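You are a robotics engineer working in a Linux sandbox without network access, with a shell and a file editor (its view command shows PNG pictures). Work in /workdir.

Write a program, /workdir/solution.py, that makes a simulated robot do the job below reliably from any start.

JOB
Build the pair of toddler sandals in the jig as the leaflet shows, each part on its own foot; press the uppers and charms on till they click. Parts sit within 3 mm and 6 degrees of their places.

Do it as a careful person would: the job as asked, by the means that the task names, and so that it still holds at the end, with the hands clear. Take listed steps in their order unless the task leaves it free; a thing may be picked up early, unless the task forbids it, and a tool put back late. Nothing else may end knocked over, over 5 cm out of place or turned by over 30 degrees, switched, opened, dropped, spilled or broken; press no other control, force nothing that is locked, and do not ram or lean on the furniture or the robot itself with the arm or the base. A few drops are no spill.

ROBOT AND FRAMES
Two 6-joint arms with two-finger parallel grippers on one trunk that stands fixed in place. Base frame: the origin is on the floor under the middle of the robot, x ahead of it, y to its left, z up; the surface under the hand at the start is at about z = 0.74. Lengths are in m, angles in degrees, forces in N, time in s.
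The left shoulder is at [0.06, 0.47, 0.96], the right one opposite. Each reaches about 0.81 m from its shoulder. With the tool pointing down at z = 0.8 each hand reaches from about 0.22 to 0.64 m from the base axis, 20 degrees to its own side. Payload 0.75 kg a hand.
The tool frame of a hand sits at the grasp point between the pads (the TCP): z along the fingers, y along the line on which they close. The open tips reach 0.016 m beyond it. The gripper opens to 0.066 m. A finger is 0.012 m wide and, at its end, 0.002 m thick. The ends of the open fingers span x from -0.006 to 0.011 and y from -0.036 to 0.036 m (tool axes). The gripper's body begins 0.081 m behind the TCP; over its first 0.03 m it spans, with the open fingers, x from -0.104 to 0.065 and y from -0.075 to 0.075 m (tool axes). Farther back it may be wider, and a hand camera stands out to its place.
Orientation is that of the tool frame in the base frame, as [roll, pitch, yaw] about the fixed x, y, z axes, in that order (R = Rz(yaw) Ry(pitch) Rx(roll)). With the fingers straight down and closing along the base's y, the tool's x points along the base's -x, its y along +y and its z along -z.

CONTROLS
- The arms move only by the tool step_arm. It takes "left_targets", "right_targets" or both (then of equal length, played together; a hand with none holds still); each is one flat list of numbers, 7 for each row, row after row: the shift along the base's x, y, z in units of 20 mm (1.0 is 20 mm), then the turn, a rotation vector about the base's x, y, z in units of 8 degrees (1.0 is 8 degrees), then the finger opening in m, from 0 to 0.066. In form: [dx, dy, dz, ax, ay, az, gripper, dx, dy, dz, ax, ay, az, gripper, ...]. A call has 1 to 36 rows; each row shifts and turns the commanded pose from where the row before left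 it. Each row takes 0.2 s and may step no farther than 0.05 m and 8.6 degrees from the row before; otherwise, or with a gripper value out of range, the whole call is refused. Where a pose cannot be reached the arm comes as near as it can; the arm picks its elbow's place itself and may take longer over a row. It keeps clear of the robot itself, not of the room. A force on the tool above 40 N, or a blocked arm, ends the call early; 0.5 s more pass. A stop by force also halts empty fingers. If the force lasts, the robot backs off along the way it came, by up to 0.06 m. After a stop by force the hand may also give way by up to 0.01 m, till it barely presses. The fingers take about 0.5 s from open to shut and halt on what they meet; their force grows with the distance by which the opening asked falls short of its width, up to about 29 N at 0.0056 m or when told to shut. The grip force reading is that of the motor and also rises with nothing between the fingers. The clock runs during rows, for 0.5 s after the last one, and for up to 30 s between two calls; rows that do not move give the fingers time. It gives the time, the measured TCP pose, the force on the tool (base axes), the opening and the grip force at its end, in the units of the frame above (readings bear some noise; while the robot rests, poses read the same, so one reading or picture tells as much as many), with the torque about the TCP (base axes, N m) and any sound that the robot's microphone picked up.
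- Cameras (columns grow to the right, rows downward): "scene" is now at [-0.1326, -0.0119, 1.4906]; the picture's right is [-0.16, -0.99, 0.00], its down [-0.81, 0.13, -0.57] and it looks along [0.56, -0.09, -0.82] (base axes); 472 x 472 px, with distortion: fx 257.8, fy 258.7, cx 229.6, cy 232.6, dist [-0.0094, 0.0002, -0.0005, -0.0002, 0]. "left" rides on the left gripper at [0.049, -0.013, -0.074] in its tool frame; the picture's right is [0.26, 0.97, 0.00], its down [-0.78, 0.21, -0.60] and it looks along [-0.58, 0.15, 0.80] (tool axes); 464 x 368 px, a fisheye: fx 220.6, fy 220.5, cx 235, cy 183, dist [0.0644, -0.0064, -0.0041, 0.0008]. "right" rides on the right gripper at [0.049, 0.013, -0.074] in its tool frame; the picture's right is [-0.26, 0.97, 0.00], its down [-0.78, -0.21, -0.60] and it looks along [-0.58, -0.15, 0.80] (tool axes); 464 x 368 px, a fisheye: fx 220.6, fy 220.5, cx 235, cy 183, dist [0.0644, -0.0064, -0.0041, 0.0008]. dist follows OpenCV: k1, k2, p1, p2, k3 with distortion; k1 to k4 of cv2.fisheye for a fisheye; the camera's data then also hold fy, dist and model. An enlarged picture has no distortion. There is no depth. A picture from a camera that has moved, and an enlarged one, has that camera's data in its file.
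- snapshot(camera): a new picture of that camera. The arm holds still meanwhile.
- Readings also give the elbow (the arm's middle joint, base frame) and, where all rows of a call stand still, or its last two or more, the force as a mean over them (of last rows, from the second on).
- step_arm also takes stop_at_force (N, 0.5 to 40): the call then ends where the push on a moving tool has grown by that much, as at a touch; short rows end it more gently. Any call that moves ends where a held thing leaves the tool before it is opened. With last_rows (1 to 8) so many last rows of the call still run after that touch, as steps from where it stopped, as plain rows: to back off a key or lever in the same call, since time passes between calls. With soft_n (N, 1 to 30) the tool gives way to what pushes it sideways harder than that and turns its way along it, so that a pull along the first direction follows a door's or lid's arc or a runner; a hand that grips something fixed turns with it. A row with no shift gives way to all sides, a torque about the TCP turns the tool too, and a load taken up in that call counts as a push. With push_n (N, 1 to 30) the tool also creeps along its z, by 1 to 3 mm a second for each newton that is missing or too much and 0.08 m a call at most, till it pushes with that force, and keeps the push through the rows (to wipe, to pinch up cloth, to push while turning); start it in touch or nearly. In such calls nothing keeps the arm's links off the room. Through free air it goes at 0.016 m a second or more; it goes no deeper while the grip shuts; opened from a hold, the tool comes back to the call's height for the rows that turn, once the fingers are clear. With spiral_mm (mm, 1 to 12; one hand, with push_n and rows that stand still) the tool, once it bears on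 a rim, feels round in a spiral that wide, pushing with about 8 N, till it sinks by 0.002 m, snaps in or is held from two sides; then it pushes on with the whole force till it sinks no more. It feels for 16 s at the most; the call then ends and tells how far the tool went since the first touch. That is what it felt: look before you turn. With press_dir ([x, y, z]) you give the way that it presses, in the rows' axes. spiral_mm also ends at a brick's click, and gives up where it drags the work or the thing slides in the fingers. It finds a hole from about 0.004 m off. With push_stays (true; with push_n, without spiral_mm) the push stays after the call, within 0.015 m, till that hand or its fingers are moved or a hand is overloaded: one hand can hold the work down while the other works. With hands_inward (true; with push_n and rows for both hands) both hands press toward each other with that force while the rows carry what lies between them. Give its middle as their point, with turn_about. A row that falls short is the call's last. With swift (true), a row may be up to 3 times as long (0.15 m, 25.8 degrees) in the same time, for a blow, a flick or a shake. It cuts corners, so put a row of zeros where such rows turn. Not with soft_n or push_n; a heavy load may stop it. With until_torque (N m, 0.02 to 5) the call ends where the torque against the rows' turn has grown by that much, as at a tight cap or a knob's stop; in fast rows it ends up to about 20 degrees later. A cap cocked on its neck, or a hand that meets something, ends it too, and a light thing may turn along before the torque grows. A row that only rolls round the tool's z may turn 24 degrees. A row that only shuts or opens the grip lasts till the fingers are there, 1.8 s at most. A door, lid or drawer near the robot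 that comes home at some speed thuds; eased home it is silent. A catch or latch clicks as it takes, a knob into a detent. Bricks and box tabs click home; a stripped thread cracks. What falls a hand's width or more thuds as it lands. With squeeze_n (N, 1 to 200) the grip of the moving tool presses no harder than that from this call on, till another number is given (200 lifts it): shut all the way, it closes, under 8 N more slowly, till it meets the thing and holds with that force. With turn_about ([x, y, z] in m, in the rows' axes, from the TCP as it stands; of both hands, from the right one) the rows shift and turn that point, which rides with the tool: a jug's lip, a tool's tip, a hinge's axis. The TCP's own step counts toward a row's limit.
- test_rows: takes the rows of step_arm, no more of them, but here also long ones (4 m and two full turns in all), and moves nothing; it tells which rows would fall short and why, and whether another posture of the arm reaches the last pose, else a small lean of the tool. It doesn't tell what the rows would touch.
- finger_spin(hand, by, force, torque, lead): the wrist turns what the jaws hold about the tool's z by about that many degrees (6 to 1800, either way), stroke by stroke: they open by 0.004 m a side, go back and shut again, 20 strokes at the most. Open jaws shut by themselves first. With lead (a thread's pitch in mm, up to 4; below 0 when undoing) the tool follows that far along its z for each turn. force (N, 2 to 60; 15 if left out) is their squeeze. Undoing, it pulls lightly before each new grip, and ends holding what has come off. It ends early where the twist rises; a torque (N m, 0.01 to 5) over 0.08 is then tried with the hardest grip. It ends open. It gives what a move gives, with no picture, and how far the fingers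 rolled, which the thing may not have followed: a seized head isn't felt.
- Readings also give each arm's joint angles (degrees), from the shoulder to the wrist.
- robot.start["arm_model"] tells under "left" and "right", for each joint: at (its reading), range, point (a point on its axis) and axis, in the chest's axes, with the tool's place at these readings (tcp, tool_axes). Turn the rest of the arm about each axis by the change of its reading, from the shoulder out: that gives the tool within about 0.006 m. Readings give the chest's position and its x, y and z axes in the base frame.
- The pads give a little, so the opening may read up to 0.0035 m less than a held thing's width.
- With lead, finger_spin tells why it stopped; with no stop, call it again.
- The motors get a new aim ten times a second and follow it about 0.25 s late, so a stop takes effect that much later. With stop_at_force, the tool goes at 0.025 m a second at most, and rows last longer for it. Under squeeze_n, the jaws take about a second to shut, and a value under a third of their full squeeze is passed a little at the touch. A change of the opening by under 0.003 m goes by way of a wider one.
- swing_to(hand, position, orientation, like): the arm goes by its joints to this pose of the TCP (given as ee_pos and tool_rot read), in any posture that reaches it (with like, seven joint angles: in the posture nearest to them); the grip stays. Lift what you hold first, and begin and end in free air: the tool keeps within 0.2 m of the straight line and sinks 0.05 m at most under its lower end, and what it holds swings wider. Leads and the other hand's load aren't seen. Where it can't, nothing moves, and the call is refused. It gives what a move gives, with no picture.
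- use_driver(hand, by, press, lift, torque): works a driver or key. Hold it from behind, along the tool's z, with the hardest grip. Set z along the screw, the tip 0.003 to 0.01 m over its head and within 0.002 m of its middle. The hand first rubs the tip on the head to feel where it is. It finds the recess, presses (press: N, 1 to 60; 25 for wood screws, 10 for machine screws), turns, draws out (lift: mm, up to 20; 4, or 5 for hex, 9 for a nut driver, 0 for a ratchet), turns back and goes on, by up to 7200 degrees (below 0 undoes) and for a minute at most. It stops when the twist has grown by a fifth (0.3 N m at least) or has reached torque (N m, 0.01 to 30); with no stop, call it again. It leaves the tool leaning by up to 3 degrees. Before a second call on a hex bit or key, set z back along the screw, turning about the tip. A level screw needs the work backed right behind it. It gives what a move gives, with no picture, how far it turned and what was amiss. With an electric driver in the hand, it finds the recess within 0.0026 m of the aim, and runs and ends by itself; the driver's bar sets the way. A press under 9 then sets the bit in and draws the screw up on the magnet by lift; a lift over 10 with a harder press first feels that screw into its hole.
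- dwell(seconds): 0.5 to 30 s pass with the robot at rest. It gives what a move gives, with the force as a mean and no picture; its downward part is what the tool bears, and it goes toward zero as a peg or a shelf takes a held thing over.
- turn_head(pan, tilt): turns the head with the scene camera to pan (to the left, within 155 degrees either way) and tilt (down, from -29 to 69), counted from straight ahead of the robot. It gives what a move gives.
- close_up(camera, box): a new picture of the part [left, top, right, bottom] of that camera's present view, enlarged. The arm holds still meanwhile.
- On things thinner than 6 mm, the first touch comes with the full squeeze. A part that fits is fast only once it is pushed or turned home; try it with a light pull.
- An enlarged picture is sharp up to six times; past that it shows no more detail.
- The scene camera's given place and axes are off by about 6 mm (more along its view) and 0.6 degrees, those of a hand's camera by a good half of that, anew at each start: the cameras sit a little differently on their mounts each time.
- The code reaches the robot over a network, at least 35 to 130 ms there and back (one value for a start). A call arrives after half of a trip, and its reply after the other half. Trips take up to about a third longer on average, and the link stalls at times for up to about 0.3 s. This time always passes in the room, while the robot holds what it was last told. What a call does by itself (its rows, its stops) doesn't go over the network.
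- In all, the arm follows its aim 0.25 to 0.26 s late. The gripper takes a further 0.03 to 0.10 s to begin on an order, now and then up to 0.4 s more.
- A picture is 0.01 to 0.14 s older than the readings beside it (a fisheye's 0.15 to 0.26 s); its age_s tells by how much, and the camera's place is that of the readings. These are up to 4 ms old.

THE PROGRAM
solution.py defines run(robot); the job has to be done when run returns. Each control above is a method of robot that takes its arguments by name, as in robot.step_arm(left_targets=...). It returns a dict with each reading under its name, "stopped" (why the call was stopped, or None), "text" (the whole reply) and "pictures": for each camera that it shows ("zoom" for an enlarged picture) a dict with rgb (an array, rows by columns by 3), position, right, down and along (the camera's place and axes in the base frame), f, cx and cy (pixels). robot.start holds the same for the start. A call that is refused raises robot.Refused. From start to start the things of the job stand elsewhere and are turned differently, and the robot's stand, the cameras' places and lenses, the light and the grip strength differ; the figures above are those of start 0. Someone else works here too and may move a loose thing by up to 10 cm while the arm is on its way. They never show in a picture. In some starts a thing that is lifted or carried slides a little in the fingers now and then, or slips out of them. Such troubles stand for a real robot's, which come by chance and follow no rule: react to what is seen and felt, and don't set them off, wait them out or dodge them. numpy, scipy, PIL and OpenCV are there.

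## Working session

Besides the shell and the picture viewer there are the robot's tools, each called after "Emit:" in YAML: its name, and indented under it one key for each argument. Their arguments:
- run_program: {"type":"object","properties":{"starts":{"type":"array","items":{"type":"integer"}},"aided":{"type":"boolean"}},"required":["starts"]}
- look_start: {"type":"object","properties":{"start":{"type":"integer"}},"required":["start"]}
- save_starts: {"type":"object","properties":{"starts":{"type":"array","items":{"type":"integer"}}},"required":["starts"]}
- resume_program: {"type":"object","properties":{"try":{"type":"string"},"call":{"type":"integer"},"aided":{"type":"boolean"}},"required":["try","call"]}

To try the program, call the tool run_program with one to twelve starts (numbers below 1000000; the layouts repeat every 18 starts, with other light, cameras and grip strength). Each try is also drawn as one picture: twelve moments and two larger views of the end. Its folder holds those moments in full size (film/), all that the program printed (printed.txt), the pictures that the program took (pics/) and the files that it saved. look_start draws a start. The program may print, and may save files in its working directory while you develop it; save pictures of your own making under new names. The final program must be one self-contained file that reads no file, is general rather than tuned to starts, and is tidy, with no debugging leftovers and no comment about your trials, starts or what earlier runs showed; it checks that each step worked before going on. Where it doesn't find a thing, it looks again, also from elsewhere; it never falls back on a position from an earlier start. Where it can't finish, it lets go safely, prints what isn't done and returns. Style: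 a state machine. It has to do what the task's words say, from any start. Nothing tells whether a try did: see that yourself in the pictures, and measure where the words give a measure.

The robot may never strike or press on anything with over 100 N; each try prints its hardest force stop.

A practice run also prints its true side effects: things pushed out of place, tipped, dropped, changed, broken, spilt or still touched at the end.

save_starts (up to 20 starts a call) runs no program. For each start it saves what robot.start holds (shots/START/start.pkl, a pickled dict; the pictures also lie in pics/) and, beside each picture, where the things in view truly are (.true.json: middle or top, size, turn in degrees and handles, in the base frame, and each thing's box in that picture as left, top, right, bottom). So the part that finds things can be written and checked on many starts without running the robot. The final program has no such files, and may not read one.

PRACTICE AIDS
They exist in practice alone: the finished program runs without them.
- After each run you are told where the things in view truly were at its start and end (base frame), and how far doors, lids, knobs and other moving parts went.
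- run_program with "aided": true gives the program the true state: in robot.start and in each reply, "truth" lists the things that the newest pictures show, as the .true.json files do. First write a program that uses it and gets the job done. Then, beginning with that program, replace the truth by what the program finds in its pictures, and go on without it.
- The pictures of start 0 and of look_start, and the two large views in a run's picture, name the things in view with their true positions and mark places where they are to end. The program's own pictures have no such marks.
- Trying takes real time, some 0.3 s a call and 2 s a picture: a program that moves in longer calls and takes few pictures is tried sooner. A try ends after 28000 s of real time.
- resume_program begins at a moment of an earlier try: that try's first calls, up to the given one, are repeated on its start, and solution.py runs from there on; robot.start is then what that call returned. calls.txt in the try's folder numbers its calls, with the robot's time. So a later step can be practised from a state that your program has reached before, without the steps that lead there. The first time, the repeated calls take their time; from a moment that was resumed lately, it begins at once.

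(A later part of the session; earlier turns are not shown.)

```bash
cd /workdir; for s in 16 17 0 1; do echo == $s; grep -E "TWIST|TEST|DROPPED|RESULT|held as|stopped|righting|HARD" runs/026_start$s/log.txt | cut -c1-200 | head -40; done
```

```text
== 16
[191 327s 387r] TWIST ball cushion 0.018 10 asked -14.0 from 0.2 to -12.8 share 0.93
[203 352s 411r] TWIST ball cushion 0.018 5 asked 14.0 from -12.3 to -4.3 share 0.57
[215 377s 437r] TWIST ball cushion 0.014 10 asked 14.0 from -4.6 to 2.4 share 0.50
[227 401s 460r] TWIST ball cushion 0.021 10 asked -14.0 from 2.4 to 2.4 share -0.00
[239 426s 484r] TWIST ball cushion 0.018 16 asked -14.0 from 2.4 to -8.6 share 0.79
[302 550s 624r] TWIST heel cushion 0.014 10 asked 14.0 from -0.5 to -0.5 share 0.00
[314 575s 650r] TWIST heel cushion 0.014 5 asked 14.0 from -0.5 to 0.5 share 0.07
[326 601s 673r] TWIST heel cushion 0.017 10 asked -14.0 from 0.1 to -0.9 share 0.07
[326 601s 673r] TEST left heel cup 70 0.03 None
[340 634s 705r] DROPPED left heel cup ([0.419, 0.13, 0.764], 96)
[379 675s 767r] CHOOSE left heel cup ['righting', 'left', 97, 44, array([0.36, 0.18]), np.float64(0.0), np.float64(0.057360261689048314)]
NEW KEYS {'stopped in row 1 (left hand)': 'the held thing left the tool; the commanded pose is now the measured one'}
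   [389] STOP stopped in row 1 (left hand): the held thing left the tool; the commanded pose is now the measured one
stopped: stopped in row 1 (left hand): the held thing left the tool; the commanded pose is now the measured one
[403 712s 806r] CHOOSE left heel cup ['righting', 'left', 97, 13, array([0.33, 0.16]), np.float64(0.0), np.float64(0.047442178991029815)]
[431 775s 861r] RESULT left heel cup carry true-est [ -6.48 -10.3   -0.29] yaw -0.7 tilt 0
[432 775s 863r]    held as true-est [-6.89 -9.57 -0.11] yaw -0.5 tilt 0
[440 788s 877r] TEST right toe cap 70 0.03 None
[453 820s 907r] DROPPED right toe cap ([0.373, 0.385, 0.749], 137)
[467 836s 929r] CHOOSE right toe cap ['righting', 'left', 138, 90, array([0.28, 0.25]), np.float64(0.0), np.float64(0.0007098681371353818)]
[487 865s 960r] CHOOSE right toe cap ['righting', 'left', 138, 90, array([0.32, 0.22]), np.float64(0.0), np.float64(0.0019660451272942026)]
[508 897s 992r] CHOOSE right toe cap ['righting', 'left', 138, 90, array([0.57, 0.42]), np.float64(0.0), np.float64(0.0018887743346169827)]
[528 929s 1031r] CHOOSE right toe cap ['righting', 'left', 137, 90, array([0.32, 0.22]), np.float64(0.0), np.float64(0.0019591781229167937)]
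[576 1028s 1148r] CHOOSE right toe cap ['righting', 'left', 139, 83, array([0.32, 0.24]), np.float64(0.0), np.float64(0.00652921367976456)]
[623 1126s 1258r] CHOOSE right toe cap ['righting', 'left', 144, 78, array([0.34, 0.2 ]), np.float64(0.0), np.float64(0.007886363291402406)]
[650 1172s 1314r] TEST TIMEOUT
[650 1172s 1314r] RESULT right toe cap None False
[650 1172s 1314r] TEST left strap 60 0.03 None
== 17
[189 324s 381r] TWIST ball cushion 0.018 10 asked 14.0 from -0.0 to 4.0 share 0.29
[200 346s 403r] TWIST ball cushion 0.018 5 asked -14.0 from 3.6 to 0.6 share 0.21
[212 369s 427r] TWIST ball cushion 0.014 10 asked -14.0 from 0.7 to -2.3 share 0.21
[223 395s 451r] TWIST ball cushion 0.021 10 asked 14.0 from -2.0 to 3.0 share 0.36
[234 417s 474r] TWIST ball cushion 0.018 16 asked -14.0 from 2.9 to -5.1 share 0.57
[280 514s 592r] TWIST heel cushion 0.014 10 asked 14.0 from -1.5 to 4.5 share 0.43
[291 539s 618r] TWIST heel cushion 0.014 5 asked -14.0 from 4.8 to 1.8 share 0.21
[302 564s 643r] TWIST heel cushion 0.017 10 asked -14.0 from 1.7 to -7.3 share 0.64
[302 564s 643r] TEST left heel cup 70 0.03 None
[315 596s 671r] DROPPED left heel cup ([0.338, -0.196, 0.752], 153)
[359 632s 730r] CHOOSE left heel cup ['righting', 'right', 154, 70, array([ 0.36, -0.17]), np.float64(0.0), np.float64(0.04869238935285587)]
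[504 949s 1026r] TEST TIMEOUT
[504 949s 1026r] RESULT left heel cup None False
[504 949s 1026r] TEST right toe cap 70 0.03 None
== 0
[162 277s 346r] TWIST ball cushion 0.018 10 asked -14.0 from 0.7 to -12.3 share 0.93
[174 301s 369r] TWIST ball cushion 0.018 5 asked 14.0 from -12.1 to -9.1 share 0.21
[186 326s 392r] TWIST ball cushion 0.014 10 asked 14.0 from -9.0 to -2.0 share 0.50
[197 348s 416r] TWIST ball cushion 0.021 10 asked 14.0 from -2.0 to 7.0 share 0.64
[208 371s 440r] TWIST ball cushion 0.018 16 asked -14.0 from 6.4 to -4.6 share 0.79
[252 456s 545r] TWIST heel cushion 0.014 10 asked -14.0 from 0.3 to -11.7 share 0.86
[263 479s 576r] TWIST heel cushion 0.014 5 asked 14.0 from -11.4 to -4.4 share 0.50
[274 502s 601r] TWIST heel cushion 0.017 10 asked 14.0 from -4.5 to -3.5 share 0.07
[274 502s 601r] TEST left heel cup 70 0.03 None
[289 537s 635r] DROPPED left heel cup ([0.263, -0.341, 0.764], 96)
[307 552s 663r] CHOOSE left heel cup ['righting', 'right', 96, 15, array([ 0.27, -0.21]), np.float64(0.0), np.float64(0.049365519793964585)]
[333 604s 711r] RESULT left heel cup carry true-est [-11.01   4.74  -0.29] yaw 0.3 tilt 0
[334 604s 713r]    held as true-est [-11.25   4.1   -0.24] yaw 0.1 tilt 0
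[342 617s 728r] TEST right toe cap 70 0.03 None
[357 655s 766r] DROPPED right toe cap ([0.552, 0.215, 0.75], 141)
[448 792s 929r] CHOOSE right toe cap ['righting', 'left', 141, 95, array([0.35, 0.17]), np.float64(0.0), np.float64(0.002436747466248723)]
[494 883s 1024r] CHOOSE right toe cap ['righting', 'left', 137, 74, array([0.29, 0.24]), np.float64(0.0), np.float64(0.009606028725310922)]
stopped: the hand is empty
[552 1006s 1167r] TEST TIMEOUT
[552 1006s 1167r] RESULT right toe cap None False
[552 1006s 1167r] TEST left strap 60 0.03 None
== 1
NEW KEYS {'stopped in row 10 (right hand)': 'the held thing left the tool; the commanded pose is now the measured one'}
   [65] STOP stopped in row 10 (right hand): the held thing left the tool; the commanded pose is now the measured one
stopped: stopped in row 10 (right hand): the held thing left the tool; the commanded pose is now the measured one
[208 372s 429r] TWIST ball cushion 0.018 10 asked -14.0 from 0.9 to -4.1 share 0.36
[218 392s 448r] TWIST ball cushion 0.018 5 asked 14.0 from -3.9 to -1.9 share 0.14
[229 415s 471r] TWIST ball cushion 0.014 10 asked 14.0 from -1.9 to 0.1 share 0.14
[240 444s 498r] TWIST ball cushion 0.021 10 asked -14.0 from 0.1 to -4.9 share 0.36
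[251 467s 522r] TWIST ball cushion 0.018 16 asked 14.0 from -4.9 to 0.1 share 0.36
[297 554s 628r] TWIST heel cushion 0.014 10 asked 14.0 from -2.3 to 3.7 share 0.43
[309 578s 650r] TWIST heel cushion 0.014 5 asked -14.0 from 2.9 to -1.1 share 0.29
[320 601s 671r] TWIST heel cushion 0.017 10 asked 14.0 from -0.8 to -0.8 share 0.00
[320 601s 671r] TEST left heel cup 70 0.03 None
[333 636s 706r] DROPPED left heel cup ([0.384, 0.198, 0.764], 96)
[347 648s 727r] CHOOSE left heel cup ['righting', 'left', 97, 14, array([0.34, 0.2 ]), np.float64(0.0), np.float64(0.047806416569002225)]
[373 701s 781r] RESULT left heel cup carry true-est [-1.82 -3.27 -0.29] yaw 0.0 tilt 0
[374 701s 783r]    held as true-est [-2.16 -3.26 -0.57] yaw -0.4 tilt 0
[382 713s 797r] TEST right toe cap 70 0.03 None
NEW KEYS {'stopped in row 7 (left hand)': 'the held thing left the tool; the commanded pose is now the measured one'}
   [392] STOP stopped in row 7 (left hand): the held thing left the tool; the commanded pose is now the measured one
stopped: stopped in row 7 (left hand): the held thing left the tool; the commanded pose is now the measured one
[407 751s 842r] CHOOSE right toe cap ['righting', 'left', 91, 8, array([0.5, 0.4]), np.float64(0.0), np.float64(0.05557257281592169)]
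[434 788s 886r] CHOOSE right toe cap ['righting', 'left', 91, 7, array([0.51, 0.37]), np.float64(0.0), np.float64(0.05554319763816515)]
stopped: a pose is out of reach
stopped: a pose is out of reach
stopped: a pose is out of reach
stopped: a pose is out of reach
stopped: a pose is out of reach
stopped: a pose is out of reach
stopped: a pose is out of reach
stopped: a pose is out of reach
stopped: a pose is out of reach
stopped: a pose is out of reach
stopped: a pose is out of reach
stopped: a pose is out of reach
stopped: a pose is out of reach
stopped: a pose is out of reach
stopped: a pose is out of reach
stopped: a pose is out of reach
stopped: a pose is out of reach
stopped: a pose is out of reach
```

```bash
cd /workdir; grep -n "left midsole" runs/026_start1/log.txt | head -5 | cut -c1-250; n=$(grep -n "CHOOSE left midsole" runs/026_start1/log.txt | head -1 | cut -d: -f1); sed -n "$n,+32p" runs/026_start1/log.txt | grep -v refresh | cut -c1-250
```

```text
234:      refresh left midsole 0.98 188 [ 0.3 -1.4]
303:      refresh left midsole 0.99 189 [ 0.3 -1.4]
333:      refresh left midsole 0.99 187 [ 0.3 -1.4]
426:[526 972s 1104r] CHOOSE left midsole [('right', 22, 0.4, [0.59, -0.3], 48), ('right', 22, 0.6, [0.31, -0.08], 48), ('left', 22, 0.4, [0.31, -0.08], 48), ('left', 22, 0.4, [0.51, 0.05], 48)]
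744:not done: left midsole, left ball cushion, left heel cushion, left footbed, right footbed, left toe cap, left heel cup, right heel cup, left strap, right strap, left clover, left star, right flower, right heart
[526 972s 1104r] CHOOSE left midsole [('right', 22, 0.4, [0.59, -0.3], 48), ('right', 22, 0.6, [0.31, -0.08], 48), ('left', 22, 0.4, [0.31, -0.08], 48), ('left', 22, 0.4, [0.51, 0.05], 48)]
[529 984s 1114r] look#93 right blur 2.6 d [ 0.12 -0.32 -0.4   0.01 -0.03  0.05] Ljig:0.61/69 Rfoot:0.60/63 Ltoe :0.94/67
      focus 1.00/231 moved [ 1.58 -0.52 -0.   -0.    0.   -0.14] true-est [-6.   -5.39 -0.03] yaw -0.7 tilt 0
[531 987s 1119r] look#94 right blur 1.8 d [-0.47 -0.6   0.63 -0.07 -0.3   0.01] Ljig:0.30/30 Rtoe :0.69/13 Rfoot:0.59/59 Ltoe :0.67/45
      focus 0.99/285 moved [-0.12  1.23  0.    0.    0.    0.07] true-est [-7.21 -5.13 -0.03] yaw -0.8 tilt 0
      settle [4.15 0.93]
      settle [1.52 1.18]
[535 995s 1125r] at grasp [ 1.05 -0.35 -1.77  0.24  0.18 -0.25] [-0.3 -0.5 -0.5]
[536 997s 1126r] gripped 0.0473 0.0479 31.4
[539 1003s 1138r] look#95 right blur 2.7 d [ 0.37  0.79 -0.12  0.15  0.11  0.03] Ljig:0.69/140 Routs:0.76/54 Rmids:0.85/127 Lball:1.00/15 Rheel:0.88/16 Rfoot:0.76/80 Lstra:0.77/90
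      held 0.94/294 moved [-0.58 -1.05 -1.15 -0.12  1.53 -0.09] true-est [-4.2  -3.05 -0.46] yaw -0.4 tilt 1
[540 1007s 1142r] set down [-1.08 -2.27 12.62] [-2.3 -3.2  0.4]
[546 1016s 1155r] REPLAN [('right', 22, 0.0, [0.59, -0.3], 47), ('right', 22, 0.6, [0.31, -0.08], 47), ('left', 22, 0.4, [0.31, -0.08], 48), ('left', 22, 0.4, [0.51, 0.05], 48)]
[548 1024s 1165r] look#96 right blur 1.5 d [-0.04 -0.02 -0.    0.05 -0.02 -0.  ] Ljig:0.69/144 Routs:0.73/49 Rmids:0.85/131 Lball:1.00/15 Rheel:0.88/16 Rfoot:0.78/78 Lstra:0.78/85
      held 0.92/293 moved [ 0.03  0.03 -0.09 -0.22  0.11 -0.06] true-est [-3.69 -2.79  0.21] yaw -0.2 tilt 1
[549 1028s 1168r] set down [-1.09 -1.73 12.49] [-1.5 -3.8  0.2]
```

```bash
cd /workdir; grep -v "refresh\|settle\|trace" runs/026_start1/log.txt | sed -n '/TEST right toe cap/,$p' | cut -c1-230 | uniq -c | awk 'NR<48'; echo ...; grep -v "refresh\|settle\|trace" runs/026_start1/log.txt | tail -32 | cut -c1-230
```

```text
      1 [382 713s 797r] TEST right toe cap 70 0.03 None
      1 [382 713s 798r] CHOOSE right toe cap [('left', 12, 1.9, [0.4, 0.34], 61), ('left', 12, 2.0, [0.3, 0.02], 61), ('right', 42, 2.6, [0.3, 0.02], 61), ('right', 42, 1.5, [0.56, -0.06], 61)]
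      1 [384 718s 805r] examine right toe cap {'right toe cap': (np.float64(1.21), False, 0), 'left toe cap': (np.float64(0.79), False, 0)} [ 0.63 -0.22 -0.    0.   -0.   -0.29]
      1 [384 718s 805r] look#69 left blur 2.8 d [-0.12  0.26 -0.55  0.32 -0.02 -0.05] Ljig:0.31/160 Louts:0.96/98 Lheel:0.87/30 Lheel:0.88/25 Lstar:0.88/24 Rflow:0.81/16 Rhear:1.00/13
      1       focus 0.97/135 moved [ 0.12 -0.04 -0.    0.    0.    0.14] true-est [-1.5  -4.28 -0.5 ] yaw -0.4 tilt 0
      1 [386 723s 809r] look#70 left blur 1.7 d [ 0.02  0.08 -0.23  0.   -0.05  0.01] Ljig:0.15/110 Louts:0.94/109 Lheel:0.91/32 Lstar:0.87/31
      1       focus 0.96/188 moved [-0.02  0.1  -0.    0.    0.   -0.08] true-est [-1.42 -4.33 -0.5 ] yaw -0.3 tilt 0
      1 [389 729s 812r] at grasp [-0.53  0.11  0.71 -0.04  0.2   0.17] [ 1.4  1.2 -1. ]
      1 [390 731s 814r] gripped 0.0606 0.0611 31.4
      1 NEW KEYS {'stopped in row 7 (left hand)': 'the held thing left the tool; the commanded pose is now the measured one'}
      1    [392] STOP stopped in row 7 (left hand): the held thing left the tool; the commanded pose is now the measured one
      1 stopped: stopped in row 7 (left hand): the held thing left the tool; the commanded pose is now the measured one
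      1 [404 743s 834r] SEARCH missing ['right toe cap']
      1 [404 743s 834r] SCOUT right toe cap [0.38 0.29 0.76] 3
      1 [406 751s 839r] look#71 left blur 2.5 d [-0.08  0.38 -0.24  0.09  0.17 -0.1 ] Ljig:0.46/259 Louts:1.00/36 Lheel:1.00/19 Lheel:0.74/93 Lstra:0.82/49 Rflow:0.95/19 Rhear:1.00/12
      1 [407 751s 841r] scouted [0.39 0.29 0.76] (np.float64(0.98), np.float64(0.79), np.True_, 91, array([0.39, 0.29, 0.76])) true-est [-2.36 -3.74 -0.78] yaw -0.7 tilt 90
      1 [407 751s 842r] CHOOSE right toe cap ['righting', 'left', 91, 8, array([0.5, 0.4]), np.float64(0.0), np.float64(0.05557257281592169)]
      1 [409 756s 849r] examine right toe cap {'right toe cap': (np.float64(0.93), np.True_, 94)} [-0.04 -0.18 -0.21  2.79 -1.76  1.02]
      1 [409 756s 849r] look#72 left blur 2.6 d [ 0.24  0.19 -0.15  0.06 -0.09 -0.06] Ljig:0.00/13 Louts:1.00/47 Lheel:1.00/23 Lheel:0.55/22 Lstar:0.94/17
      1       focus 0.76/71 moved [ 0.12 -0.32  0.02  0.05 -0.67  0.23] true-est [-1.79 -3.1   0.59] yaw 0.6 tilt 90
      1 [411 761s 854r] examine right toe cap {'right toe cap': (np.float64(0.82), np.True_, 95)} [-0.03  0.22 -0.39  0.68 -0.26  0.73]
      1 [411 761s 855r] look#73 left blur 2.0 d [ 0.36  0.06 -0.3  -0.04 -0.    0.07] Louts:1.00/13 Lheel:1.00/33 Lstar:0.95/19 Rflow:0.76/17
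      1       focus 0.57/104 moved [ 0.07 -0.5   0.03 -0.35 -1.12  0.23] true-est [-1.18 -3.08  0.94] yaw 1.1 tilt 90
      1 [415 770s 860r] at grasp [ 0.54  0.81 -2.36 -0.22 -0.31 -0.12] [ 0.  -0.2  2.2]
      1 [416 771s 860r] gripped 0.0 0.0556 23.4
      1 [431 779s 878r] SEARCH missing ['right toe cap']
      1 [431 779s 879r] SCOUT right toe cap [0.36 0.32 0.76] 3
      1 [433 788s 883r] look#74 left blur 2.6 d [-0.01  0.02  0.24  0.12  0.04 -0.09] Ljig:0.33/162 Louts:1.00/31 Lheel:0.95/22 Lheel:0.81/84 Lstar:0.95/20 Rflow:0.86/22 Rhear:1.00/14
      1 [434 788s 885r] scouted [0.36 0.32 0.76] (np.float64(0.96), np.float64(0.77), np.True_, 91, array([0.36, 0.31, 0.76])) true-est [-1.71 -3.31  0.36] yaw -0.8 tilt 90
      1 [434 788s 886r] CHOOSE right toe cap ['righting', 'left', 91, 7, array([0.51, 0.37]), np.float64(0.0), np.float64(0.05554319763816515)]
      1 [436 793s 891r] examine right toe cap {'right toe cap': (np.float64(1.02), np.True_, 94)} [-0.81  1.   -0.03  2.8  -1.73 -0.79]
      1 [436 793s 891r] look#75 left blur 2.3 d [ 0.46 -0.04 -0.19  0.07  0.04  0.01] Lheel:0.71/17 Lheel:0.69/117 Lstar:1.00/19 Rflow:0.90/21 Rhear:1.00/22
      1       focus 0.80/74 moved [ 0.09 -0.19 -0.16  0.1  -0.42  0.17] true-est [-0.39 -3.28  0.46] yaw 2.1 tilt 90
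      1 [438 798s 894r] look#76 left blur 1.8 d [0.13 0.08 0.16 0.04 0.03 0.06] Lheel:0.69/112 Rheel:0.94/62 Lstar:1.00/20 Rflow:0.88/25
      1       focus 0.61/111 moved [ 0.27  0.06 -0.02  0.94  0.59  0.32] true-est [-0.78 -3.12  0.69] yaw 1.1 tilt 90
      1 [440 802s 896r] at grasp [ 0.8  -0.28  0.8  -0.05  0.21  0.15] [0.5 0.7 0.2]
      1 [441 804s 898r] gripped 0.0549 0.0555 30.8
      1 [444 811s 907r] look#77 left blur 2.9 d [ 0.57  0.07 -1.02  0.07 -0.04  0.01] Lfoot:0.90/70 Rheel:0.85/118 Lstar:0.53/19 Rflow:0.63/30
      1       held 0.56/131 moved [ 0.11 -2.81  1.8  -4.36  1.19  0.22] true-est [-0.32 -6.2  -1.05] yaw -0.5 tilt 4
      1 [446 818s 912r] set down [-0.48  0.19  0.2 ] [-2.1  0.1  0.5]
      1 [450 821s 920r] examine right toe cap {'right toe cap': (np.float64(0.85), np.False_, 0)} [ 0.39 -2.88 -2.38 -6.94 -2.3  -0.67]
      1 [450 821s 920r] look#78 left blur 1.9 d [ 0.13 -0.38 -0.33 -0.06 -0.07  0.  ] Lfoot:0.85/61 Rheel:0.77/269 Lstar:0.65/54 Rflow:0.56/101
      1       focus 0.66/444 moved [-0.25  0.13  0.    0.    0.   -0.07] true-est [-0.59 -7.17 -0.49] yaw -0.8 tilt 0
      1 [450 821s 920r] INSPECT right toe cap loose [ 0.15 -2.75 -2.41 -6.94 -2.31 -0.74] 0.66 False 0
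      1 [450 821s 921r] CHOOSE right toe cap [('left', 12, 1.9, [0.51, 0.37], 61), ('left', 12, 1.9, [0.32, -0.05], 61), ('right', 36, 1.8, [0.32, -0.05], 61), ('right', 36, 1.3, [0.56, -0.06], 61)]
      1 [452 830s 927r] look#79 left blur 2.6 d [-0.04  0.4  -0.41  0.07 -0.11 -0.01] Ljig:0.31/185 Louts:0.97/102 Lheel:0.90/21 Lfoot:0.75/81 Lheel:0.59/17 Rheel:0.87/119 Lstar:0.87/15
      1       focus 0.99/152 moved [-0.51  0.27 -0.    0.   -0.   -0.1 ] true-est [-1.03 -6.82 -0.49] yaw -0.7 tilt 0
...
[585 1079s 1252r] REPLAN None
stopped: a pose is out of reach
[592 1086s 1265r] REPLAN None
stopped: a pose is out of reach
[599 1094s 1279r] REPLAN None
stopped: a pose is out of reach
[606 1102s 1295r] REPLAN None
stopped: a pose is out of reach
[613 1109s 1307r] REPLAN None
stopped: a pose is out of reach
[620 1116s 1317r] REPLAN None
stopped: a pose is out of reach
[627 1124s 1332r] REPLAN None
stopped: a pose is out of reach
[634 1131s 1345r] REPLAN None
stopped: a pose is out of reach
[641 1138s 1358r] REPLAN None
stopped: a pose is out of reach
[648 1146s 1372r] REPLAN None
stopped: a pose is out of reach
[655 1153s 1386r] REPLAN None
stopped: a pose is out of reach
[662 1161s 1400r] REPLAN None
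stopped: a pose is out of reach
[669 1168s 1413r] REPLAN None
stopped: a pose is out of reach
[676 1176s 1425r] REPLAN None
stopped: a pose is out of reach
[683 1184s 1440r] REPLAN None
stopped: a pose is out of reach
   [705] TEXT heard: thud
not done: left midsole, left ball cushion, left heel cushion, left footbed, right footbed, left toe cap, left heel cup, right heel cup, left strap, right strap, left clover, left star, right flower, right heart
```

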